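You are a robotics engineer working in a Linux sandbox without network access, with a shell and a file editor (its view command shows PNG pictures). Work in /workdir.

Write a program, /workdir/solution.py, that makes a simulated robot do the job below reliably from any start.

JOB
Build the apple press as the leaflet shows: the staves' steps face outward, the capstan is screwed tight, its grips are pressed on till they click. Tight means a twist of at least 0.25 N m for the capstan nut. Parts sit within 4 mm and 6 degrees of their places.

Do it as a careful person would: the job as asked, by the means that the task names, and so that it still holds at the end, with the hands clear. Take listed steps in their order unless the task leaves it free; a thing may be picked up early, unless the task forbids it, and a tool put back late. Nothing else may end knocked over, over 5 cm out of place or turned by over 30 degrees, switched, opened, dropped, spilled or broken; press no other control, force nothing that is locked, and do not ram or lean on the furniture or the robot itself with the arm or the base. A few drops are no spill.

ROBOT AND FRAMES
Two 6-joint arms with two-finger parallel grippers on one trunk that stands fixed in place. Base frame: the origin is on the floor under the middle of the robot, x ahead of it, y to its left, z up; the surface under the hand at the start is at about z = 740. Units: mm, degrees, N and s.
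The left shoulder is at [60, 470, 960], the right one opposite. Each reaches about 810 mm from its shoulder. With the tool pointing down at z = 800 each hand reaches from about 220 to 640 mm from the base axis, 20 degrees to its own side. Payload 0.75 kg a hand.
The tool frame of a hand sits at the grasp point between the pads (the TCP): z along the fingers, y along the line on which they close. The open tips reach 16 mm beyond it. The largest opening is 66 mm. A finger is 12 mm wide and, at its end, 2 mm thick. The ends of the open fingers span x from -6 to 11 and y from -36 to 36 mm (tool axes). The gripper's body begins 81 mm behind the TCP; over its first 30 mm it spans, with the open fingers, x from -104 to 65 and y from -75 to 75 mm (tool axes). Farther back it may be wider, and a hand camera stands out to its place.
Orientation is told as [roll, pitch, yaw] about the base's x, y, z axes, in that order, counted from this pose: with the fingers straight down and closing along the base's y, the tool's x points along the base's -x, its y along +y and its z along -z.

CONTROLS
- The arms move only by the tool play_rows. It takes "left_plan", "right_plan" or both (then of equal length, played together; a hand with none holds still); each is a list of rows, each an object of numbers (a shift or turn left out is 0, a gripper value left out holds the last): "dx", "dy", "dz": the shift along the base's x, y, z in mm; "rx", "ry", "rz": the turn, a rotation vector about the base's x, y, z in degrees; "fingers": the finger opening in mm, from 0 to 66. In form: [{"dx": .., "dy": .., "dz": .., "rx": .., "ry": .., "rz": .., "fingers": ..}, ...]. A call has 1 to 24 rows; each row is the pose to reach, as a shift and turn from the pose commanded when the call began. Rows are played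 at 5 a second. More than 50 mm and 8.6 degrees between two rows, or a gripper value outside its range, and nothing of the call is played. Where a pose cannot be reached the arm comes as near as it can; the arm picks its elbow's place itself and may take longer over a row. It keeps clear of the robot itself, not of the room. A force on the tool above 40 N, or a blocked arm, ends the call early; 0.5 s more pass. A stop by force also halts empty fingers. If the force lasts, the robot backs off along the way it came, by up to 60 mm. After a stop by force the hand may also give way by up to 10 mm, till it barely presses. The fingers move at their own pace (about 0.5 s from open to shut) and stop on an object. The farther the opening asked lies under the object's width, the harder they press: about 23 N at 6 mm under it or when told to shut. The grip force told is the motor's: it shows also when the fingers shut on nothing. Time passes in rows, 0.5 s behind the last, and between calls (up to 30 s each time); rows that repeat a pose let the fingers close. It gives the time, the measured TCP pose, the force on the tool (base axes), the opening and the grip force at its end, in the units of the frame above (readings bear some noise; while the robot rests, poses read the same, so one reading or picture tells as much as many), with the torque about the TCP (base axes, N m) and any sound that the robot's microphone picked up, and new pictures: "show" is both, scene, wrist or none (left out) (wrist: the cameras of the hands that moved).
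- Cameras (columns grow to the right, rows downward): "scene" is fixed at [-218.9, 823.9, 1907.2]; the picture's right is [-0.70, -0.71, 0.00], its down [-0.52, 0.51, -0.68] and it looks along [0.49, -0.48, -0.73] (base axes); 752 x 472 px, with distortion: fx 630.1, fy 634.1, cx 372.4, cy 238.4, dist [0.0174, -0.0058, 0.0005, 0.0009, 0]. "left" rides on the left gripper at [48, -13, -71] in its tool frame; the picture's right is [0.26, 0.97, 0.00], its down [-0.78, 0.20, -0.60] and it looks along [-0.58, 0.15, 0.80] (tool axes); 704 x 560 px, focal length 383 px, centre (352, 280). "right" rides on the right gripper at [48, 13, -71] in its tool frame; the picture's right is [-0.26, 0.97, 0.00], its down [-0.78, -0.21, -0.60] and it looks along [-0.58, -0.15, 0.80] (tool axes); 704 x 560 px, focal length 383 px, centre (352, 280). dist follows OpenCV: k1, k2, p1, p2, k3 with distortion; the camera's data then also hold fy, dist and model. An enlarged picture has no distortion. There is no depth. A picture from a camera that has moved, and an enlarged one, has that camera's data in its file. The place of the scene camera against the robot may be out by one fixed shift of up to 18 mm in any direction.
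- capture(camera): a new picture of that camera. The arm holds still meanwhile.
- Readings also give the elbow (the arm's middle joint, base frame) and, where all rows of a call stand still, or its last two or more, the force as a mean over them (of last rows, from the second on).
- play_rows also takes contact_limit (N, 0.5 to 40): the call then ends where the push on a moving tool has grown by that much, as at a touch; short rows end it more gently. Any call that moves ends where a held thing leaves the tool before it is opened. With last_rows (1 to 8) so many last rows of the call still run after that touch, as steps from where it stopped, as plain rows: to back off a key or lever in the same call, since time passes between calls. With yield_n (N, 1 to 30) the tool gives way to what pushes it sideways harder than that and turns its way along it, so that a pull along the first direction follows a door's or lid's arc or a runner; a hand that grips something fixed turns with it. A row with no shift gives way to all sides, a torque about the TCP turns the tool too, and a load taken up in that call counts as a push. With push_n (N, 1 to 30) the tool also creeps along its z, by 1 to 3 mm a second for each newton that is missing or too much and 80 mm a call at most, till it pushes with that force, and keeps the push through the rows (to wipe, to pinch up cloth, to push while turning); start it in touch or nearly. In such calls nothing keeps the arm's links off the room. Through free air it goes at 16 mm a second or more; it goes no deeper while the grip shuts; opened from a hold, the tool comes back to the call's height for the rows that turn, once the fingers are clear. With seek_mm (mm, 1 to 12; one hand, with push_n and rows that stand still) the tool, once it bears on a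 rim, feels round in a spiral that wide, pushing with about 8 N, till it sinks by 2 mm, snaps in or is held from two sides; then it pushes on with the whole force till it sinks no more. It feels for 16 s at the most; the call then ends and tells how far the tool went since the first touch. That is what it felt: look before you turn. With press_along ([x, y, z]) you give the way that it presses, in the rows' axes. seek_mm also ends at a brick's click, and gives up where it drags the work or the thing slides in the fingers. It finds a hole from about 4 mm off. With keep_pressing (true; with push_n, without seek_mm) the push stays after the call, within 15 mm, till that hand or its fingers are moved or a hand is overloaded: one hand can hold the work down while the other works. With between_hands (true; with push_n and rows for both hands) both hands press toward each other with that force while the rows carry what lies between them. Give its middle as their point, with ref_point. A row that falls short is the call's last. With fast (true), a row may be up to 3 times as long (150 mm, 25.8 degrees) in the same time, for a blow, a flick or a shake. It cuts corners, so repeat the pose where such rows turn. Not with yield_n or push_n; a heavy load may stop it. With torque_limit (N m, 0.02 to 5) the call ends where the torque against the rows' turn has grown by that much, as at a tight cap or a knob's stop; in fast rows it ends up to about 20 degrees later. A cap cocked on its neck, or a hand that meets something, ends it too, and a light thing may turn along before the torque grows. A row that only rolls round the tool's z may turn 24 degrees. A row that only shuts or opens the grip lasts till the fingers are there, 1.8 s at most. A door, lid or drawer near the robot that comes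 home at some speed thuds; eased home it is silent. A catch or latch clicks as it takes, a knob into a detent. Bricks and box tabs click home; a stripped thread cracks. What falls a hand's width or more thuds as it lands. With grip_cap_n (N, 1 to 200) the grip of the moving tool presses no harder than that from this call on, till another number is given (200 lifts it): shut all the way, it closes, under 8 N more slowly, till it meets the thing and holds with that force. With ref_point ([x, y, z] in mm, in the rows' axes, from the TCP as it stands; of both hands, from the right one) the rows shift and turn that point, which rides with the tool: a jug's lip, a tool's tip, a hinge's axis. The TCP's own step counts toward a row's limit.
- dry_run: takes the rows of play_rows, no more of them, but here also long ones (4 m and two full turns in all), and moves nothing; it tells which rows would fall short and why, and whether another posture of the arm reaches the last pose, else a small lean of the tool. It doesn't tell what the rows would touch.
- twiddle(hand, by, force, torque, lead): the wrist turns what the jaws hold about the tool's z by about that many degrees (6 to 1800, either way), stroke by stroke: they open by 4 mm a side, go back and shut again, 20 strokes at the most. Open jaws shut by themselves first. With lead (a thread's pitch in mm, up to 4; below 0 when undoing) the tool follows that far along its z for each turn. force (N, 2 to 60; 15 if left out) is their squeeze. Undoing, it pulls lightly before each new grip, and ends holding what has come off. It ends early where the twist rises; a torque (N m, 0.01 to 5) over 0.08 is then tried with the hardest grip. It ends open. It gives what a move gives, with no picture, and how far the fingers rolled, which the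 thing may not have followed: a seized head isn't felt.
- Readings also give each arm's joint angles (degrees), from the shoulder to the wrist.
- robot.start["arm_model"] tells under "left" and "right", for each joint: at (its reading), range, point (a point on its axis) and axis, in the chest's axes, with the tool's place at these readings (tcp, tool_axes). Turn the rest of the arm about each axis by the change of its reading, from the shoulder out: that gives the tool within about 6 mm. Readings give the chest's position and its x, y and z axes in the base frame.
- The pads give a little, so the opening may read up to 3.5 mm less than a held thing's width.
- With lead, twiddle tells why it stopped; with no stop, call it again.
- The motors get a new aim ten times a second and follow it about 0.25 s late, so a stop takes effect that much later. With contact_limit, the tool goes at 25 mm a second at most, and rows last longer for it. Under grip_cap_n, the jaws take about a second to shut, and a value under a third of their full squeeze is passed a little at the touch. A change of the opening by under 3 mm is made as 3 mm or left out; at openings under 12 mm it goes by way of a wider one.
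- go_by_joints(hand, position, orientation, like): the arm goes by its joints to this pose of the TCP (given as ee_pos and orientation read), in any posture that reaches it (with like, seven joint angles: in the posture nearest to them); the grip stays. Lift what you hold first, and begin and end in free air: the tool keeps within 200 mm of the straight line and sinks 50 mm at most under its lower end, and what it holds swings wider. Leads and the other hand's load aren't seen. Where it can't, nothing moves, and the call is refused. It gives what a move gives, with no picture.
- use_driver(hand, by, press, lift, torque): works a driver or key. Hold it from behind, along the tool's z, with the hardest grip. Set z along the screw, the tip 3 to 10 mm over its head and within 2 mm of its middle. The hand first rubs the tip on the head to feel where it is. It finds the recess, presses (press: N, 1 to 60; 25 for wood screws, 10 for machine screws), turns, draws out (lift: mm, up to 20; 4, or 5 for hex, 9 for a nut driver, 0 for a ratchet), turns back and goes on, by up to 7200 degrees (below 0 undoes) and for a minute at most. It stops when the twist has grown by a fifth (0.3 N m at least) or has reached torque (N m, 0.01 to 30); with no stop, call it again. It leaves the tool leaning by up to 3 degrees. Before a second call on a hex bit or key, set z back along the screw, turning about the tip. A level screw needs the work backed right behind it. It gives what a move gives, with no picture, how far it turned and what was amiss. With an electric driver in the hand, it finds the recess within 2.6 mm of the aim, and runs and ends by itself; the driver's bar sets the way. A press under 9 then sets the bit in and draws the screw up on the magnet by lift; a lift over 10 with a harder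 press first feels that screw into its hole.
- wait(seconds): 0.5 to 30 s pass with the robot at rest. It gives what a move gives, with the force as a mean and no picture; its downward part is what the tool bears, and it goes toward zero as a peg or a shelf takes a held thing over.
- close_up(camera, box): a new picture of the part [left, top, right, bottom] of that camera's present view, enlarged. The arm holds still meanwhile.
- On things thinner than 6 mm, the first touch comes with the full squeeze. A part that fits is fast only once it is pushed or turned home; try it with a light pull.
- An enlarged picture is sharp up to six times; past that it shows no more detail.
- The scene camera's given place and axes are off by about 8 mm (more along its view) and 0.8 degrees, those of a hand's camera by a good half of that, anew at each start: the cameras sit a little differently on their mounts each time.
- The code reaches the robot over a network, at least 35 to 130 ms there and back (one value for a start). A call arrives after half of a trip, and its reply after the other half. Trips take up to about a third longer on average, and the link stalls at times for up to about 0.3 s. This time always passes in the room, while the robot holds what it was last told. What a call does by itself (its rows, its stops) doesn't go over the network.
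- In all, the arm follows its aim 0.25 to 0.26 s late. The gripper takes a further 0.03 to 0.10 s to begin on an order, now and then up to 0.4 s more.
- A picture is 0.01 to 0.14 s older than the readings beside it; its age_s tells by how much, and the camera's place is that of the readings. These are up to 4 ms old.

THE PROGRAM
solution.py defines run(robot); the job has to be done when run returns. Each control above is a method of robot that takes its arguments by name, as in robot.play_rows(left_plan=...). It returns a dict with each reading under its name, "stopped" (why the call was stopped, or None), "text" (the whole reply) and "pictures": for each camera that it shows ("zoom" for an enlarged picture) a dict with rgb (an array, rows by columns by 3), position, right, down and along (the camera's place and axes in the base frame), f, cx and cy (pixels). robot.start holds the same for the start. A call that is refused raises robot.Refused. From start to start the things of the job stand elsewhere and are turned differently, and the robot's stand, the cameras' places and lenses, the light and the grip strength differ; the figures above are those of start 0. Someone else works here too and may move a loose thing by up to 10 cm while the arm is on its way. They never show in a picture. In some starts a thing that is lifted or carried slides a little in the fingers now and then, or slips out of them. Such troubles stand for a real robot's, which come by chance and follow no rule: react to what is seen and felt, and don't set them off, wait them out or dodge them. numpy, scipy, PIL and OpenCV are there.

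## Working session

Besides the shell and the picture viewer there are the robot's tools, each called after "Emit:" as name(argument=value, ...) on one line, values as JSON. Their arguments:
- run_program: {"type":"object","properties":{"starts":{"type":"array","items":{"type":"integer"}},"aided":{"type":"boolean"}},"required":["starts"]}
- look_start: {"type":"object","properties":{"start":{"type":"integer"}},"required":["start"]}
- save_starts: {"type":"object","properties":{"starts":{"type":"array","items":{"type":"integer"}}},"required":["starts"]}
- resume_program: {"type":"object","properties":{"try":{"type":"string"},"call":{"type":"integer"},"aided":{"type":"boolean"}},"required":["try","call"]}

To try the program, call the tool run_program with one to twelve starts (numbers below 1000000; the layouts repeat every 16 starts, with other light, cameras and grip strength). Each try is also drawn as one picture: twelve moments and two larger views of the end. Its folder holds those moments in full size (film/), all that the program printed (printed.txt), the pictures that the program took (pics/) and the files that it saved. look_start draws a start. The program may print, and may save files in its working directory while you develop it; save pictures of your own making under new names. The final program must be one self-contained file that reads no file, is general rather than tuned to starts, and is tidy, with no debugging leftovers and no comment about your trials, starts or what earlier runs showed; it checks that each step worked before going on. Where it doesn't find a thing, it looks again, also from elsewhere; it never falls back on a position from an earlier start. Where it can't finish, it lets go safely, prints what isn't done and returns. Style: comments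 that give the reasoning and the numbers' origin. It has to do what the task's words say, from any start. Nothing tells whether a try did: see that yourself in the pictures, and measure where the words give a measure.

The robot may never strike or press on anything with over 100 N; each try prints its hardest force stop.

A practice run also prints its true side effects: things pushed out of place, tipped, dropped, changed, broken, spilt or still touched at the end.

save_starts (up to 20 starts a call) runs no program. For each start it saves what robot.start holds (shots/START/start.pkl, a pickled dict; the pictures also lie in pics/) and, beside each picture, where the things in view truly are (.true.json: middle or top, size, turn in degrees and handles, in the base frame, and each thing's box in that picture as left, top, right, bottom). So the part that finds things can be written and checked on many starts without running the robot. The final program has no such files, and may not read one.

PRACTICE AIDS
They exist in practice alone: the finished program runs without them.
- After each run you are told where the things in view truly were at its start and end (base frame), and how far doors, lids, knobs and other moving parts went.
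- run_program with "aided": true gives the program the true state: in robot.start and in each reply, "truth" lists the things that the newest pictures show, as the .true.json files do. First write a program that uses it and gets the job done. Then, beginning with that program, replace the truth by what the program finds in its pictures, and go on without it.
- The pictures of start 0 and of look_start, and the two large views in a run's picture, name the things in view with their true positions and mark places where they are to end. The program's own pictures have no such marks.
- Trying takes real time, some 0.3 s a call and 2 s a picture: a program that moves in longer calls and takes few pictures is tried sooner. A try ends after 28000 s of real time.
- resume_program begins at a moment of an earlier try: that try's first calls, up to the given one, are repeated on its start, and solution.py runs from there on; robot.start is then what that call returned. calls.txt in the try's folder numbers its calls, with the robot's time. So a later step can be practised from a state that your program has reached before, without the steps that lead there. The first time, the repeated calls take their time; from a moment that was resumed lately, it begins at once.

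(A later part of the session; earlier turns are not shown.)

```bash
cd /workdir; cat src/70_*
```

```text
# ---------------------------------------------------------------- the work cell

TABLE = 740.0  # as told; the calibration says where it truly is
# The part of the table in the arms' reach, from the press, which is bolted to its middle.
NEAR_CORNER, FAR_CORNER = np.array([-240, -640]), np.array([330, 560])
# The blue top, in tiles since a face that reaches behind a camera isn't drawn; and the wooden rim.
TABLE_TOP = sum((roofs(x, x + 70, np.arange(-636, 600, 79), np.arange(-557, 640, 79), -BOWL_FLOOR) for x in range(-152, 410, 70)),
                roofs(-222, -152, np.arange(-636, 600, 79), np.arange(-557, 640, 79), -BOWL_FLOOR))
TABLE_RIM = roofs([-260, -260], [-222, 500], [-680, -680], [680, -636], 0.5 - BOWL_FLOOR)
WALL = -830.0  # to the right of the press
LEAFLET_HEIGHT = 290.0
# The robot keeps its hands off its stand and its arms' feet, as dry runs show; 20 mm are added for the readings' errors.
STAND = roofs(0, [195, 230, 230], [-900, -590, 350], [850, -350, 590], [865, 900, 900])
# What there is to find, the largest first, since each find is masked out of the next search.
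PARTS = {BOARD: 1, STRAINER: 1, HOOP: 1, NUT: 1, SPACER: 2, COLLAR: 1, GRIP: 2, STAVE: 8}


class Part:
    def __init__(self, kind, frame):
        self.kind, self.frame = kind, frame

    @property
    def middle(self):
        return place(self.frame, self.kind.shape.middle[None])[0]

    def overlaps(self, other):
        """Whether the two surfaces cut through each other, as two fits to one thing do."""
        gaps = KDTree(place(other.frame, other.kind.points)).query(place(self.frame, self.kind.points))[0]
        return np.mean(gaps < 4) > 0.2


class Cell:
    """The two arms, and what is known of the things around them."""

    def __init__(self, robot):
        self.robot = robot
        self.calibration = Calibration({hand: Geometry(robot.start, hand) for hand in HANDS}, [500, 50, TABLE + BOWL_FLOOR])
        self.heard = set()  # the words for the sounds that the microphone picked up
        self.arms = {hand: Arm(robot, hand, self.calibration, self.heard) for hand in HANDS}
        self.bodies = {hand: Body(arm) for hand, arm in self.arms.items()}
        self.shots = deque(maxlen=60)  # the latest pictures, as they came
        self.away = set()
        self.rack = None
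        self.last_seen = {}  # per kind, where one of its parts went missing
        self.loose, self.built = [], []  # built parts have their poses in the base's frame
        # Till the table has been looked at, all of it counts as taller than the press, and its far side as tall as the leaflet.
        self.blocks = roofs([200, 680], 1000, -900, 850, [TABLE + 200, TABLE + LEAFLET_HEIGHT])
        self.remap()

    @property
    def base(self):
        return self.calibration.base()

    @property
    def table(self):
        return self.base[2, 3] - BOWL_FLOOR

    def placed(self, kind):
        return [part for part in self.built if part.kind is kind]

    def things(self, without=()):
        """Shape and pose of the press as it stands, the rack and the loose parts."""
        return ([(BASE, self.base)] + [(RACK, self.rack)] * (self.rack is not None)
                + [(part.kind.shape, self.base @ part.frame) for part in self.built if part not in without]
                + [(part.kind.shape, part.frame) for part in self.loose if part not in without])

    def relief_of(self, things):
        wall = roofs(0, 1200, -1200, max(self.base[1, 3] + WALL, -895), 1700)
        return Relief(self.table, things + [(self.blocks + wall + STAND, np.eye(4))])

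    def remap(self):
        self.relief = self.relief_of(self.things())

    # ---- moving and looking

    def go(self, arm, joints, fingers=None):
        """Bring an arm to a posture, with the other one out on its own side."""
        for other in self.arms.values():
            if other is not arm:
                self.withdraw(other)
        self.away.discard(arm.hand)
        self.move(arm, joints, fingers, 25 if arm.held else 35)

    def withdraw(self, arm):
        if arm.hand not in self.away:
            self.move(arm, np.array([0, -18, 98, 0, 85, 0]) * DEG, None if arm.held else OPEN, 40)
            self.away.add(arm.hand)

    def move(self, arm, joints, fingers, speed):
        """Go by a free way. The fingers take their new opening first, once they are clear of what they would sweep."""
        body = self.bodies[arm.hand]
        if fingers is not None and abs(fingers - arm.gap) > 2:
            heights = np.arange(0, 80, 10)
            postures = arm.geometry.joints(shift(z=heights) @ arm.tool)
            room = np.min([body.room(self.relief, postures, gap)[0] for gap in np.linspace(arm.gap, fingers, 5)], 0)
            if room[0] < 5:
                arm.rise(heights[room.clip(None, 8).argmax()])
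        cargo = place(arm.held.frame, arm.held.kind.points) if arm.held else np.zeros((0, 3))
        arm.travel(body.route(self.relief, joints, arm.gap if fingers is None else fingers, cargo), fingers, speed)

    def shoot(self, arm):
        data = self.robot.capture(camera=arm.hand)["pictures"][arm.hand]
        self.shots.append((arm.hand, data, arm.gap))
        return self.picture(*self.shots[-1])

    def picture(self, hand, data, gap):
        camera = self.calibration.camera(hand, self.calibration.read_joints(hand, data))
        return Picture(data, camera, finger_occluders(camera @ inverse(self.calibration.mount(hand)), gap))

    def free_postures(self, arm, joints, count):
        joints = joints[arm.strain(joints) < 1.0][:count]
        return joints[self.bodies[arm.hand].clearance(self.relief, joints, OPEN) > 15]

    def nearest(self, arm, joints):
        joints = self.free_postures(arm, joints[np.argsort(arm.distance(joints, arm.joints))], 200)
        if not len(joints):
            raise Trouble(f"the {arm.hand} camera can't get a view")
        return joints[0]

    # ---- calibration

    def red_disc(self, picture):
        """The place where the picture looks most like the red base, and the share of the base that shows there."""
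        grid = level_grid([265, -600], [800, 600], TABLE + BOWL_FLOOR + 15, 4)
        pixels = picture.project(grid)
        red, blue, _ = cv2.split(picture.image.colours(pixels))
        evidence = sample(picture.clear, pixels) * (1.5 * ((red > 0.6) & (abs(blue) < 0.45 * red)) - 0.5)
        patch = cv2.getStructuringElement(cv2.MORPH_ELLIPSE, (51, 51)).astype(np.float32)
        share = cv2.filter2D(evidence, -1, patch / patch.sum(), borderType=cv2.BORDER_CONSTANT)
        best = np.unravel_index(share.argmax(), share.shape)
        return grid[best], share[best]

    def find_base(self):
        """Roughly where the base is, from the first pictures or else from looks along the table."""
        pictures = [self.picture(hand, self.robot.start["pictures"][hand], OPEN) for hand in HANDS]
        spot, share = max(map(self.red_disc, pictures), key=lambda found: found[1])
        for y in (100, -100, 300, -300, 450, -450):
            if share > 0.25:
                self.calibration.expect(spot)
                return
            arm = self.arms["left" if y > 0 else "right"]
            self.go(arm, self.nearest(arm, vantage_points(arm, [480, y, TABLE], (380, 480), (50, 90))), OPEN)
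            spot, share = self.red_disc(self.shoot(arm))
        raise Trouble("the press base isn't to be seen")

    def calibrate(self, arm):
        """Look at the base, each time from where the calibration is least sure, till it predicts what is seen."""
        calibration, hand, misses = self.calibration, arm.hand, 0
        for _ in range(24):
            good = calibration.count(hand)
            rim = place(self.base, np.array([[75.0, 0, 20], [-75, 0, 20], [0, 75, 20], [0, -75, 20]]))
            joints = vantage_points(arm, rim.mean(0), (240, 430), (36, 88), 12000)
            joints = self.free_postures(arm, joints[in_view(arm, joints, rim).all(1)], 150)
            if not len(joints):
                raise Trouble(f"the {hand} camera can't get a view of the base")
            doubts = np.sqrt(np.trace(calibration.base_doubt(hand, joints - arm.offsets)[:, :3, :3], axis1=1, axis2=2))
            if good >= 7 and doubts.max() < 1.0:
                return
            self.go(arm, joints[np.argmax(np.log(doubts) - arm.distance(joints, arm.joints) / (4000 if good else 300))], OPEN)
            picture = self.shoot(arm)
            guess, doubt = self.base, calibration.base_doubt(hand, arm.readings)
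            if not good:
                spot, share = self.red_disc(picture)
                guess, doubt = pose(guess[:3, :3], np.r_[spot[:2], guess[2, 3]]), spread(8, 8, 16, 3.5, 3.5, 7)
                if not calibration.views and share > 0.25:
                    calibration.expect(spot)
            seen = any(self.sight_base(picture, guess, doubt, tries) for tries in (1500, 6000))
            misses = 0 if seen else misses + 1
            if misses >= 3 and good < 4:  # an early view must have been wrong
                calibration.forget(hand)
        if calibration.count(hand) < 6:
            raise Trouble(f"the {hand} arm couldn't be calibrated on the base")

    def sight_base(self, picture, guess, doubt, tries=1000):
        """Fit the base in the latest picture and, if half its edges are found, add that to the calibration."""
        hand, data, _ = self.shots[-1]
        fit = fit_shape(BASE, [picture], guess, doubt, True, tries)
        if fit.share < 0.5 or fit.count < 100:
            return False
        fit = refine(BASE, [picture], fit.frame, fit.frame, spread(5, 5, 5, 3, 3, 3), (0.8, 0.6, 0.6), True)
        return self.calibration.add(hand, self.calibration.read_joints(hand, data), inverse(picture.frame) @ fit.frame, fit.covariance)

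    # ---- keeping track of the table

    @property
    def area(self):
        return self.base[:2, 3] + NEAR_CORNER, self.base[:2, 3] + FAR_CORNER

    def missing(self):
        """How many parts of each kind are unaccounted for."""
        held = [arm.held for arm in self.arms.values() if arm.held]
        return Counter(PARTS) - Counter(part.kind for part in self.loose + self.built + held)

    def best_view(self, targets, distances, elevations, worth):
        """Go to the posture, of either arm, whose view is worth most for its way, and give the picture; None if none is worth anything."""
        choices = []
        for arm in self.arms.values():
            joints = self.free_postures(arm, vantage_points(arm, targets, distances, elevations), 100)
            eyes = (arm.geometry.tool(joints) @ self.calibration.mount(arm.hand))[:, :3, 3]
            cost = arm.distance(joints, arm.joints) / 2000 + 0.3 * (arm.hand in self.away)
            choices += [(value, arm, posture) for value, posture in zip(worth(arm, joints, eyes) / (1 + cost), joints)]
        value, arm, posture = max(choices, key=lambda choice: choice[0], default=(0, None, None))
        if value <= 0:
            return None
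        self.go(arm, posture, OPEN)
        return self.shoot(arm)

    def scan(self, points, pictures):
        """Add to the pictures till they show nearly all of these points from well above."""
        relief = self.relief if self.rack is not None else Relief(self.table, self.things())
        wanted = points[:, 2] > relief.height(points)

        def well_seen(eyes):
            return (norm(eyes - points) < 560) & (unit(eyes - points)[..., 2] > 0.66)

        def shown(picture):
            return picture.sees(points) & well_seen(picture.eye) & relief.shows(picture.eye, points)

        def worth(arm, joints, eyes):
            return (in_view(arm, joints, points, relief) & well_seen(eyes[:, None]) & wanted).sum(1) - len(points) / 200

        for picture in pictures:
            wanted &= ~shown(picture)
        for _ in range(24):
            picture = wanted.any() and self.best_view(points[wanted], (300, 480), (50, 90), worth)
            if not picture:
                break
            pictures.append(picture)
            wanted &= ~shown(picture)

    def surround(self, spot, pictures, count):
        """Pictures that show a spot from nearby and from different sides. Those lacking are taken, and added to the others."""
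        points, chosen = spot + RANDOM.uniform(-25, 25, (20, 3)), []
        points[:, 2] = np.maximum(points[:, 2], self.relief.height(points) + 8)

        def value(seen, eyes):
            fresh = np.min([angle_between(eyes - spot, other.eye - spot) for other in chosen] + [np.full(eyes.shape[:-1], 0.8)], 0)
            return seen.mean(-1) * fresh / 0.8 * np.minimum(280 / norm(eyes - spot), 1)

        def worth(arm, joints, eyes):
            return value(in_view(arm, joints, points, self.relief), eyes) - 0.1

        for _ in range(count):
            values = [value(picture.sees(points) & self.relief.shows(picture.eye, points), picture.eye) for picture in pictures]
            if max(values, default=0) > 0.5:
                chosen.append(pictures[np.argmax(values)])
            elif picture := self.best_view(spot, (230, 400), (45, 90), worth):
                pictures.append(picture)
                chosen.append(picture)
        return chosen

    def survey(self):
        """The first look over the whole table, to which the calibration's pictures add much."""
        points = level_grid(*self.area, self.table + 10, 30).reshape(-1, 3)
        pictures = [self.picture(*shot) for shot in self.shots]
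        for _ in range(3):
            self.scan(points, pictures)
            self.find_rack(pictures)
            if self.rack is not None:
                self.relief = Relief(self.table, self.things())  # without the blocks that were only assumed
                self.observe(pictures)
                self.find_blocks(pictures)
                return
            pictures = []
        raise Trouble("the stave rack isn't to be seen")

    def find_rack(self, pictures):
        pictures = [picture.covered(self.things()) for picture in pictures]
        for frame in candidates(FULL_RACK, pictures, *self.area, Relief(self.table, self.things()), 2):
            fit = measure(FULL_RACK, pictures, frame, 5, 4)
            if fit:
                self.rack = fit.frame
                self.loose += [Part(STAVE, self.rack @ spot) for spot in RACK_PLACES]
                return

    def find_blocks(self, pictures):
        """Wherever no picture shows bare table and no known thing explains it, something as tall as the leaflet stands."""
        low, high = self.area
        grid = level_grid([self.base[0, 3] + 120, low[1] + 30], high + [150, 110], self.table, 5)
        painted, view = paint_map([picture.covered([]) for picture in pictures], "table", grid)
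        bare = cv2.morphologyEx(((painted > 0.5) & (view > 0)).any(0).astype(np.uint8), cv2.MORPH_OPEN, np.ones((3, 3)))
        hidden = (bare == 0) & (Relief(self.table, self.things()).height(grid, 8) <= self.table)
        hidden = cv2.morphologyEx(hidden.astype(np.uint8), cv2.MORPH_OPEN, np.ones((11, 11)))
        hidden = cv2.dilate(hidden, np.ones((3, 3)))
        hidden[-1] = 1
        # Each strip of the table counts as blocked from its first hidden point to the far edge.
        x, y, _ = grid[hidden.argmax(0), np.arange(grid.shape[1])].T
        self.blocks = roofs(x - 2.5, 1000, y - 2.5, y + 2.5, self.table + LEAFLET_HEIGHT)
        self.remap()

    def observe(self, pictures, measured=None):
        """Bring the parts that lie flat on the table, but for one just measured, up to date; says whether any has gone or turned up."""
        before, unseen = list(self.loose), []
        for part in (part for part in before if part is not measured and part.kind is not STAVE):
            views = [paint_share(part.kind, picture.covered(self.things([part])), part.frame, "table") for picture in pictures]
            bare = [bare for bare, visible in views if visible > 0.6]
            if not bare:
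                unseen.append(part)
            elif min(bare) > 0.45:
                self.lose(part)
        pictures = [picture.covered(self.things() + [(TABLE_RIM, self.base)]) for picture in pictures]
        for kind in (kind for kind in PARTS if kind is not STAVE):
            # A part that isn't in view where it was may have been moved into view.
            moved = [part for part in unseen if part.kind is kind]
            count = self.missing()[kind] + len(moved)
            frames = candidates(kind, pictures, *self.area, self.relief, count + 2) if count else []
            for fit in sorted(filter(None, (measure(kind, pictures, frame, 4, 6) for frame in frames)), key=lambda fit: -fit.share):
                part = Part(kind, fit.frame)
                if fit.share < 0.56 or not (self.missing()[kind] or moved) or any(part.overlaps(other) for other in self.loose):
                    continue
                if not self.missing()[kind]:
                    moved.sort(key=lambda other: -norm(other.middle - part.middle))
                    self.loose.remove(moved.pop())
                self.loose.append(part)
                pictures = [picture.covered([(kind.shape, fit.frame)]) for picture in pictures]
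        if self.loose != before:
            self.remap()
        return self.loose != before

    def lose(self, part):
        """Forget a part that isn't where it was thought to be, but for a place to look for it."""
        if part in self.built:
            self.built.remove(part)
            self.last_seen[part.kind] = place(self.base, part.middle[None])[0]
        else:
            self.loose.remove(part)
            self.last_seen[part.kind] = part.middle
        self.remap()

    def clues(self, kind, pictures):
        return [Clues(picture, kind, self.things(), (TABLE_TOP, self.base)) for picture in pictures]

    def search(self, kind, reaches):
        """Look for a missing part, however it lies, in ever wider squares round its last place; says whether it was found."""
        near = self.last_seen.get(kind, self.base[:3, 3])
        near = np.r_[np.clip(near[:2], *self.area), min(near[2], self.relief.height(near, 8) + 10)]
        pictures, tried = [], []
        self.surround(near, pictures, 3)
        for reach in reaches:
            low, high = np.clip([near[:2] - reach, near[:2] + reach], *self.area)
            points = level_grid(low, high, 0.0, 30).reshape(-1, 3)
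            points[:, 2] = np.minimum(self.relief.height(points, 4) + 8, self.table + 200)
            self.scan(points, pictures)
            # Among things of its own paint a part may show nothing but its edges, so its last place is always tried.
            for spot in suspects(kind, self.clues(kind, pictures), self.relief, low, high, 3) + [near]:
                if all(norm((spot - other)[:2]) > 25 for other in tried):
                    tried.append(spot)
                    if self.pin_down(kind, spot, pictures):
                        return True
        return False

    def pin_down(self, kind, spot, pictures):
        """Find a part's pose near a spot. A doubtful find gets further pictures."""
        for count in (3, 5):
            clues = self.clues(kind, self.surround(spot, pictures, count))
            views = [clue.picture.covered(self.things()) for clue in clues]
            fits = [fit_any_way(kind, views, frame) for frame in hunt(kind, clues, self.relief, spot)] if len(clues) > 1 else []
            merit, fit = max(((plausibility(kind, clues, self.relief, fit), fit) for fit in fits), key=lambda pair: pair[0], default=(0, None))
            if merit < 0.3:
                break
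            part = Part(kind, fit.frame)
            if merit > 0.55 and norm(part.middle - spot) < 60 or merit > 0.45 and count > 3:
                self.loose.append(part)
                self.remap()
                return True
            spot = part.middle
        return False
```

```bash
cd /workdir; cat src/75_* src/80_*
```

```text
# ---------------------------------------------------------------- choosing grasps

class Grasp:
    """A plan to move a part: who takes it, how, and to which pose it is brought."""

    def __init__(self, cost, arm, part, in_hand, width, goal):
        self.cost, self.arm, self.part, self.in_hand, self.width, self.goal = cost, arm, part, in_hand, width, goal
        self.final = True  # else the goal is a spot on the table, for a fresh grasp

    @property
    def tool(self):
        return self.part.frame @ inverse(self.in_hand)


class Shove:
    """A plan to push a part: who does it, from which pose of the tool, and by which shift; with a grasp, that pose is the held thing's."""

    def __init__(self, cost, arm, start, travel, grasp=None):
        self.cost, self.arm, self.start, self.travel, self.grasp = cost, arm, start, travel, grasp


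def taking_gap(width):
    return np.minimum(width + 16, OPEN)


def leaving_gap(width):
    return np.minimum(width + 8, OPEN)


def raised(tools, height):
    """Tool poses moved up as steeply as they can be without a finger sweeping through what lies between the two."""
    line = tools[..., :3, 1]
    return pose(position=height * unit(UP - line * line[..., 2:])) @ tools


def shut_hands():
    """Tool poses that have the fingers' ends at the origin, at every bearing and lean."""
    return (turn(2, np.arange(ROUND) * 2 * np.pi / ROUND)[:, None] @ TOOL_DOWN @ turn(1, LEANS)).reshape(-1, 4, 4) @ shift(*-TIP)


class Planner(Cell):
    """Last approaches are vertical wherever they can be, so that the height map need only be asked at their lowest pose."""

    setbacks = 0

    def pose_costs(self, arm, tools, gaps, rise, space, slants=(0, 0.2), heights=(0,)):
        """How awkward it is to come down on each tool pose from a height; infinite if it can't be done.

        Slants bound how far the fingers' closing line may be off level, as sines; room is checked at the given heights.
        """
        costs = np.full(tools.shape[:-2], np.inf)
        slant = abs(tools[..., 2, 1])
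        index = np.flatnonzero((slant >= slants[0]) & (slant < slants[1]) & (tools[..., 2, 2] < 0.3))
        tools = tools.reshape(-1, 4, 4)[index]
        low, high = arm.geometry.joints(tools), arm.geometry.joints(raised(tools, rise))
        total = np.where(arm.allows(low) & arm.allows(high) & (arm.distance(low, high) < 150 + 3 * rise),
                         np.maximum(arm.strain(low), arm.strain(high)) + 0.5 * (1 + tools[:, 2, 2]), np.inf)
        fingers, rest = np.full((2, len(index)), Relief.FAR)
        for height, gap in product(heights, gaps):
            left = (total < np.inf) & (fingers > 0.5) & (rest > 2)
            if left.any():
                room = self.bodies[arm.hand].room(space, arm.geometry.joints(raised(tools[left], height)),
                                                  np.broadcast_to(gap, costs.shape).ravel()[index[left]])
                fingers[left], rest[left] = np.minimum([fingers[left], rest[left]], room)
        costs.flat[index] = np.where((fingers > 0.5) & (rest > 2), total + 3 * np.exp(-fingers / 2.5) + 4 * np.exp(-rest / 5), np.inf)
        return costs

    def take_costs(self, arm, part, relief, slanted=False):
        """Per like pose of the part and per grasp."""
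        grasps, widths, extra = part.kind.grasps
        tools, gaps = part.frame @ part.kind.likes[:, None] @ grasps, [taking_gap(widths)]
        costs = self.pose_costs(arm, tools, gaps, 50, relief)
        if slanted:
            around = Around(self.relief_of(self.things([part])), part)
            costs = np.minimum(costs, 0.5 + 2 * abs(tools[..., 2, 1])
                               + self.pose_costs(arm, tools, gaps, 50, around, (0.05, 0.8), (0, 12, 25, 40)))
        return costs + extra

    def leave_costs(self, arm, kind, goals, rise, relief):
        """Per goal and per grasp."""
        grasps, widths, _ = kind.grasps
        return self.pose_costs(arm, goals[:, None] @ grasps, [leaving_gap(widths), widths], rise, relief)

    def best_grasp(self, arm, part, take, goals, leave):
        """After setbacks chance has a say, so that a failed grasp isn't tried over and over."""
        total = take.min(0) + leave.min(0) + RANDOM.uniform(-0.3, 0.3, take.shape[1]) * self.setbacks
        grasp, kind = total.argmin(), part.kind
        like = kind.likes[take[:, grasp].argmin()]
        return Grasp(total[grasp], arm, part, inverse(like @ kind.grasps[0][grasp]), kind.grasps[1][grasp],
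                     goals[leave[:, grasp].argmin()] @ inverse(like))

    def plan(self, parts, goals, rise):
        """The best way to bring one of these parts to one of the goals, or else to a spot from which it gets there; None if there is none.

        A part that has tumbled goes first, since it may lie against the others.
        """
        kind, arms = parts[0].kind, list(self.arms.values())
        leaves = {arm: self.leave_costs(arm, kind, goals, rise, self.relief) for arm in arms}
        for choice in [[part] for part in parts if not kind.is_level(part.frame)] + [parts]:
            takes = {(arm, part): self.take_costs(arm, part, self.relief, not kind.is_level(part.frame)) for arm in arms for part in choice}
            plan = cheapest(self.best_grasp(arm, part, take, goals, leaves[arm]) for (arm, part), take in takes.items())
            if plan is None or plan.cost > 4.5:
                plan = cheapest([plan, self.plan_relay(takes, leaves)])
            if plan:
                return plan
        return None

    def plan_relay(self, takes, leaves):
        """A move to a spot on the table, chosen for the cheapest chain of further grasps that ends at the goal."""
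        first, part = min(takes, key=lambda key: takes[key].min())
        kind, arms = part.kind, list(leaves)
        if takes[first, part].min() == np.inf:
            takes = {(arm, part): self.take_costs(arm, part, self.relief, True) for arm in arms}
        spots = self.free_spots(kind, first, min(arms, key=lambda arm: leaves[arm].min()))
        if not len(spots) or min(takes[arm, part].min() for arm in arms) == np.inf:
            return None
        goals = (spots[:, None] @ kind.likes).reshape(-1, 4, 4)
        there = {arm: self.leave_costs(arm, kind, goals, 50, self.relief) for arm in arms}
        per_spot = np.hstack([there[arm].reshape(len(spots), kind.sides, -1).min(1) for arm in arms])
        # Each further grasp is a further risk, priced at 2. A move that leads nowhere is still better than none.
        onward = np.minimum((per_spot + np.hstack([leaves[arm].min(0) for arm in arms])).min(1), 30) + 2
        hops = np.array([(per_spot + costs).min(1) for costs in per_spot]) + 2
        for _ in range(2):
            onward = np.minimum(onward, (hops + onward).min(1))
        plan = cheapest(self.best_grasp(arm, part, takes[arm, part], goals, there[arm] + onward.repeat(kind.sides)[:, None])
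                        for arm in arms)
        if plan:
            plan.final = False
        return plan

    def free_spots(self, kind, *arms):
        """Poses in easy reach of these arms in which a part can be laid down, in each of its ways and at a few yaws."""
        low, high = self.area
        radius = norm(place(kind.rests, kind.points)[..., :2]).max()
        spots = level_grid(low + radius + 15, high, self.table, 15).reshape(-1, 3)
        if kind is HOOP:  # too wide for the table between the press and the rack, but the emptied rack bears it
            spots = np.r_[spots, place(self.rack, level_grid([-20, -20], [21, 21], RACK_TOP, 20).reshape(-1, 3))]
        ring = np.linspace(0, radius + 5, 5)[:, None, None] * turn(2, np.arange(16) * np.pi / 8)[:, :3, 0]
        spots = spots[(self.relief.height(spots[:, None] + ring.reshape(-1, 3), 9) <= spots[:, 2:] + 0.5).all(1)]
        reach = np.max([abs(norm((spots - arm.geometry.shoulder)[:, :2]) - 420) for arm in arms], 0)
        rests = [rest for rest in kind.rests for _ in range(1 if kind.sides == ROUND and rest[2, 2] > 0.9 else 3)]
        return np.array([shift(*spot) @ turn(2, RANDOM.uniform(0, 2 * np.pi)) @ rest
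                         for spot in distinct(spots[np.argsort(reach)], 50, 6 if kind is STAVE else 12) for rest in rests]).reshape(-1, 4, 4)

    def easiest(self, arm, goals, rise):
        """Of several goals, the one best reached with the part as it now sits in the fingers."""
        tools = shift(z=3) @ goals @ inverse(arm.held.frame)
        costs = (self.pose_costs(arm, tools, [arm.gap, leaving_gap(arm.gap)], rise, self.relief)
                 + arm.distance(arm.geometry.joints(tools), arm.joints) / 300)
        if costs.min(initial=np.inf) == np.inf:
            raise Trouble(f"the {arm.held.kind.name} sits too badly in the fingers")
        return goals[costs.argmin()]

    def pushes(self, part, others):
        """Straight pushes along which a part is free to slide among the others, the best first.

        Each is its cost, a frame at the part's back with x along the push, and its length. A
        push that ends out of any grasp's reach is worth the more, the nearer it comes to a shoulder.
        """
        points, (low, high), result = place(part.frame, part.kind.points), self.area, []
        for bearing, length in product(np.arange(16) * np.pi / 8, (35, 70, 110)):
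            frame = shift(*part.middle[:2], points[:, 2].min()) @ turn(2, bearing)
            swept = points + np.linspace(0, length, 12)[1:, None, None] * frame[:3, 0]
            # What lies under the bowl's rim already may slide on under it.
            free = swept[..., 2] + 2 > np.where(points[:, 2] + 2 > others.height(points, 3), others.height(swept, 3), 0)
            if free.all() and (swept[..., :2] > low + 25).all() and (swept[..., :2] < high).all():
                moved, local = Part(part.kind, shift(*length * frame[:3, 0]) @ part.frame), place(inverse(frame), points)
                cost = min(min(self.take_costs(arm, moved, others).min(), 6 + norm(moved.middle - arm.geometry.shoulder) / 50)
                           for arm in self.arms.values())
                result.append((cost + length / 70 + RANDOM.uniform(0, 0.5), frame @ shift(local[abs(local[:, 1]) < 22, 0].min()), length))
        return sorted(result, key=lambda push: push[0])

    def plan_shove(self, part):
        """The best push for a part that no grasp can get at; None if there is none.

        It is made with a shut hand, or with a stave, which reaches farther and keeps the hand high.
        """
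        others, best = self.relief_of(self.things([part])), None
        staves = [other for other in self.loose if other.kind is STAVE and other is not part and other.frame[2, 2] > 0.99]
        takes = {(arm, stave): self.take_costs(arm, stave, self.relief) for arm in self.arms.values() for stave in staves}
        for (cost, frame, length), arm, back in product(self.pushes(part, others), self.arms.values(), (14, 26)):
            if best and best.cost < cost + 1:
                break
            # The pusher comes down behind the part, farther if it has to lean over it, and runs a little over the table.
            start, travel = frame @ shift(-back, 0, 4), shift(*(length + back - 6) * frame[:3, 0])
            tools = start @ shift(z=3) @ shut_hands()
            costs = self.pose_costs(arm, tools, [0], 40, self.relief) + self.pose_costs(arm, travel @ tools, [0], 40, others)
            best = cheapest([best, Shove(cost + back / 20 + costs.min(), arm, tools[costs.argmin()], travel)])
            goals = (start @ shift(y=np.array([-12, 0, 12]))[:, None] @ turn(2, np.array([0, np.pi]))).reshape(-1, 4, 4)
            goals = goals[np.minimum(self.relief.clearance(place(goals, STAVE.points)),
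                                     others.clearance(place(travel @ goals, STAVE.points))).min(1) > 2]
            if staves and len(goals):
                leave = self.leave_costs(arm, STAVE, goals, 50, self.relief) + self.leave_costs(arm, STAVE, travel @ goals, 50, others)
                for stave in staves:
                    grasp = self.best_grasp(arm, stave, takes[arm, stave], goals, leave)
                    best = cheapest([best, Shove(cost + back / 20 + grasp.cost + 3, arm, grasp.goal, travel, grasp)])
        return best


def cheapest(plans):
    return min((plan for plan in plans if plan and plan.cost < np.inf), key=lambda plan: plan.cost, default=None)


# ---------------------------------------------------------------- taking and setting down

def apart(kind, first, second):
    """How far any point of a part lies from where it would be at another pose."""
    return norm(place(first, kind.points) - place(second, kind.points)).max(-1)


class Handling(Planner):
    """Moves parts, and deals with those that have been moved or have slipped."""

    def find(self, kind, every=False):
        """The loose parts of a kind. A lost one is looked for nearby; all over the table too, if no other is left or every one is wanted."""
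        def known():
            return [part for part in self.loose if part.kind is kind]

        while self.missing()[kind] and kind in self.last_seen and self.search(kind, (110, 220)):
            pass
        while self.missing()[kind] and (every or not known()) and self.search(kind, (110, 300, 1000)):
            pass
        self.last_seen.pop(kind, None)
        if not known():
            raise Trouble(f"the {kind.name} isn't to be found")
        return known()

    def look_at(self, arm, kind, frame, tool):
        """A picture of a part from a pose a little behind and above a tool pose, where the arm errs as it will there."""
        back, up, side = RANDOM.uniform([0, 15, -25], [100, 90, 25], (150, 3)).T
        joints = arm.geometry.joints(shift(z=up) @ tool @ shift(0, side, -back))
        joints = joints[arm.allows(joints)]
        joints = joints[self.bodies[arm.hand].clearance(self.relief, joints, OPEN) > 10]
        if not len(joints):
            joints = self.nearest(arm, vantage_points(arm, frame[:3, 3], (180, 320), (45, 90)))[None]
        upper = place(frame, kind.points[kind.normals @ frame[2, :3] > -0.1])
        seen = in_view(arm, joints, upper[::len(upper) // 60 + 1], self.relief).mean(1)
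        away = norm(arm.geometry.tool(joints)[:, :3, 3] - tool[:3, 3])
        self.go(arm, joints[np.argmax(seen - away / 600 - 0.1 * arm.strain(joints))], OPEN)
        return self.shoot(arm)

    def approach(self, plan):
        """Come to just above the grasp, measuring the part from farther off and again from there."""
        arm, part, kind = plan.arm, plan.part, plan.part.kind
        picture, planned = self.look_at(arm, kind, part.frame, plan.tool), part.frame
        fit = measure(kind, [picture.covered(self.things([part]))], planned, 3, 3, 0.15)
        if fit:
            part.frame = fit.frame
            self.remap()
        else:
            self.lose(part)
        if self.observe([picture], part) or not fit or apart(kind, part.frame, planned) > 8:
            raise Trouble(f"things round the {kind.name} aren't where they were")
        self.go(arm, arm.geometry.joints(raised(plan.tool, 30)), taking_gap(plan.width))
        fit = fit_shape(kind.shape, [self.shoot(arm).covered(self.things([part]))], part.frame,
                        resting_doubt(kind, part.frame, 1, 1))
        if fit.count > 40 and fit.share < 0.3:
            raise Trouble(f"the {kind.name} has moved")

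    def pinch(self, plan):
        """Come down to the grasp and close on the part. If it isn't as wide as it should be, it doesn't lie as was thought."""
        arm, tool = plan.arm, plan.tool
        try:
            arm.slide(raised(tool, 8))
            arm.settle(raised(tool, 8), PAD, 1.2)
            arm.slide(tool, 3)
            arm.settle(tool, PAD, 1.0, 2)
            arm.set_fingers(0, 5)
            if not -4.5 < arm.gap - plan.width < 2.5:  # the pads give, so the gap reads up to 3.5 mm under the width
                raise Trouble(f"the {arm.hand} fingers closed to {arm.gap:.0f} mm, not {plan.width:.0f}")
        except Trouble:
            self.lose(plan.part)
            arm.set_fingers(taking_gap(plan.width))
            arm.slide(raised(tool, 25), free=False)
            raise

    def take(self, plan):
        arm, part = plan.arm, plan.part
        self.approach(plan)
        self.pinch(plan)
        in_hand = inverse(arm.tool) @ part.frame
        arm.held = Part(part.kind, shift(y=(plan.in_hand - in_hand)[1, 3]) @ in_hand)  # the pads centre it
        self.loose.remove(part)
        self.remap()
        self.lift_clear(arm)

    def lift_clear(self, arm):
        """Go straight up till the held part is out of whatever it stood in or on."""
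        heights = np.arange(35, 140, 10)
        points = place(shift(z=heights) @ arm.tool @ arm.held.frame, arm.held.kind.points)
        arm.rise(heights[np.argmax(self.relief.clearance(points).min(1) > 2)], 6)

    def check_hold(self, arm):
        """Measure how the part sits in the fingers. Gives the picture with the part covered."""
        picture, held = self.shoot(arm), arm.held
        tool = picture.frame @ inverse(self.calibration.mount(arm.hand))
        # The pads fix the part along their line; it may shift between them and swing about that line.
        lever = np.eye(6)
        lever[:3, 3:] = np.cross(np.eye(3), held.frame[:3, 3] - PAD).T
        for slide, swing in ((1.5, 2.5), (5, 12), (7, 35)):
            doubt = respread(lever @ spread(slide, 0.6, slide, 1.5, swing, 1.5) @ lever.T, held.frame)
            fit = fit_shape(held.kind.shape, [picture.covered(self.things())], tool @ held.frame, doubt)
            if fit.share > 0.5:
                held.frame = inverse(tool) @ fit.frame
                return picture.covered([(held.kind.shape, fit.frame)])
        raise Trouble(f"the {held.kind.name} can't be made out in the fingers")

    def sight_support(self, arm, picture, support):
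        """Measure what the held part goes on in the same picture as the part, so that the arm's errors drop out."""
        if support is None:
            self.sight_base(picture.covered(self.things()[1:]), self.base, self.calibration.base_doubt(arm.hand, arm.readings))
        else:
            self.refit(support, picture, spread(2, 2, 2, 1, 1, 2.5))

    def refit(self, part, picture, doubt):
        """Measure a part on the press anew; says whether it was seen."""
        fit = fit_shape(part.kind.shape, [picture.covered(self.things([part]))], self.base @ part.frame, doubt)
        if fit.share < 0.47 or fit.count < 30:
            return False
        change = inverse(self.base) @ fit.frame @ inverse(part.frame)
        for moved in [part] + self.placed(GRIP) * (part.kind is NUT):  # the grips ride on the nut
            moved.frame = change @ moved.frame
        self.remap()
        return True

    def insert(self, plan, seats, entry, rest, support=None):
        """Lower the held part to rest mm above one of its seats, and give that seat in the base's frame.

        Seats are given on the support, or else on the base. Entry is the height over a seat at which the part first engages.
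        """
        arm, held = plan.arm, plan.arm.held

        def goals():
            return self.base @ (np.eye(4) if support is None else support.frame) @ seats

        def tool_at(rise, offset=(0, 0)):
            return shift(*offset, rise) @ goals()[chosen] @ inverse(held.frame)

        chosen = apart(held.kind, goals(), plan.goal).argmin()
        self.go(arm, arm.geometry.joints(tool_at(entry + 18)))
        # A picture tells least about distance, so further tries go along the line of sight first.
        sight = unit((arm.tool @ held.frame - arm.tool @ arm.geometry.mount)[:2, 3])
        for along, across in ((0, 0), (0, 0), (2, 0), (-2, 0), (0, 2), (0, -2), (4, 0), (-4, 0)):
            offset = along * sight + across * sight[::-1] * [1, -1]
            for _ in range(3):
                before = tool_at(0)
                self.sight_support(arm, self.check_hold(arm), support)
                if apart(held.kind, held.frame, plan.in_hand) > 6:
                    chosen = apart(held.kind, goals(), self.easiest(arm, shift(z=rest) @ goals(), entry + 10)).argmin()
                if apart(held.kind, tool_at(0) @ held.frame, before @ held.frame) < 4:
                    break
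                self.go(arm, arm.geometry.joints(tool_at(entry + 14)))
            arm.slide(tool_at(entry + 5, offset), 4)
            arm.settle(tool_at(entry + 5, offset), held.frame[:3, 3])
            arm.slide(tool_at(max(entry - 9, rest), offset), 2, free=False)
            if (arm.tool @ held.frame - goals()[chosen])[2, 3] < entry - 4:
                arm.slide(tool_at(rest), 5, free=False)
                return inverse(self.base) @ goals()[chosen]
            arm.slide(tool_at(entry + 14), 4, free=False)
        raise Trouble(f"the {held.kind.name} doesn't go in")

    def lay_down(self, arm, spot):
        """Set the held part on the table."""
        held = arm.held
        self.go(arm, arm.geometry.joints(shift(z=25) @ spot @ inverse(held.frame)))
        with suppress(Trouble):
            self.check_hold(arm)
        tool = spot @ inverse(held.frame)
        arm.slide(shift(z=6) @ tool, 5)
        arm.settle(shift(z=6) @ tool, held.frame[:3, 3], 2.0)
        arm.slide(shift(z=-3) @ tool, 1.5, free=False)
        spot = pose(spot[:3, :3], np.r_[(arm.tool @ held.frame)[:2, 3], spot[2, 3]])
        self.release(arm, self.loose, spot, 40)

    def release(self, arm, parts, frame, rise):
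        """Let go of the held part, which then is one of these parts and at this pose."""
        arm.set_fingers(leaving_gap(arm.gap + 1), 4)
        parts.append(Part(arm.held.kind, frame))
        arm.held = None
        self.remap()
        arm.rise(rise)

    def put_aside(self, arm):
        """Set the held part on a free spot, in one of its ways of lying or else at whatever slant the hand can manage."""
        kind, spots = arm.held.kind, self.free_spots(arm.held.kind, arm)
        try:
            goal = self.easiest(arm, (spots[:, None] @ kind.likes).reshape(-1, 4, 4), 30)
        except Trouble:
            hanging = pose((shut_hands()[::7] @ arm.held.frame)[:, :3, :3]) @ shift(*-kind.shape.middle)
            hanging = shift(z=-place(hanging, kind.points)[..., 2].min(1)) @ hanging
            floors = shift(*np.unique(place(spots, kind.shape.middle[None])[:, 0, :2].round(-1), axis=0).T, self.table)
            goal = self.easiest(arm, (floors[:, None] @ hanging).reshape(-1, 4, 4), 30)
        self.lay_down(arm, goal)
        if not kind.is_level(goal):  # it topples
            self.lose(self.loose[-1])

    def recover(self):
        """After a trouble, leave the hands empty and in free air."""
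        for arm in (arm for arm in self.arms.values() if arm.hand not in self.away):
            if arm.held:
                arm.set_fingers(0)
                if arm.gap < 1:
                    self.last_seen[arm.held.kind] = Part(arm.held.kind, arm.tool @ arm.held.frame).middle
                    arm.held = None
            if arm.held:
                self.lift_clear(arm)
                self.put_aside(arm)
            elif self.bodies[arm.hand].clearance(self.relief, arm.joints[None], arm.gap)[0] < 15:
                arm.rise(40)

    def shove(self, part):
        plan = self.plan_shove(part)
        if plan is None:
            raise Trouble(f"no hand can get at the {part.kind.name}")
        arm, tool = plan.arm, plan.start
        if plan.grasp:
            self.take(plan.grasp)
            self.go(arm, arm.geometry.joints(shift(z=45) @ plan.start @ inverse(arm.held.frame)))
            self.check_hold(arm)
            tool = plan.start @ inverse(arm.held.frame)
        else:
            self.go(arm, arm.geometry.joints(shift(z=40) @ tool), 0)
        arm.slide(tool, 5)
        arm.settle(tool, TIP, 2.0, 2)
        part.frame = plan.travel @ part.frame
        self.lose(part)
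        arm.slide(plan.travel @ tool, 4, free=False)
        arm.slide(shift(*-8 * unit(plan.travel[:3, 3])) @ arm.tool, 4, free=False)
        arm.rise(45)
        if plan.grasp:
            self.put_aside(arm)

    def bring(self, kind, seats, entry, rest, finish, support=None):
        """Take a part of a kind to one of its seats, by way of pushes and spots on the table if need be, and finish it there."""
        for _ in range(6):
            parts, goals = self.find(kind), self.base @ (np.eye(4) if support is None else support.frame) @ seats
            for part in parts:
                if kind.astray(part.frame, goals).min() < 4:  # it fell into its place
                    self.loose.remove(part)
                    self.built.append(Part(kind, inverse(self.base) @ goals[apart(kind, part.frame, goals).argmin()]))
                    return
            plan = self.plan(parts, shift(z=rest + 1) @ goals, entry - rest + 18)
            if plan is None:
                self.shove(parts[RANDOM.integers(len(parts))])
                continue
            self.take(plan)
            if plan.final:
                finish(plan.arm, self.insert(plan, seats, entry, rest, support))
                return
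            self.lay_down(plan.arm, plan.goal)
        raise Trouble(f"no grasp gets the {kind.name} to its place")

    def bring_forward(self, kind, coming):
        """Move the parts of a kind that the press would shut in, once the coming parts stand on it."""
        def shut_in(part):
            later = self.relief_of(self.things([other for other in self.loose if other is not part]) + coming)
            return min(self.take_costs(arm, part, later).min() for arm in self.arms.values()) > 4.5

        for _ in range(5):
            part = next(filter(shut_in, self.find(kind, every=True)), None)
            if part is None:
                break
            takes = {(arm, part): self.take_costs(arm, part, self.relief) for arm in self.arms.values()}
            if plan := self.plan_relay(takes, {arm: np.zeros((1, len(kind.grasps[1]))) for arm in self.arms.values()}):
                self.take(plan)
                self.lay_down(plan.arm, plan.goal)
            else:
                self.shove(part)
```

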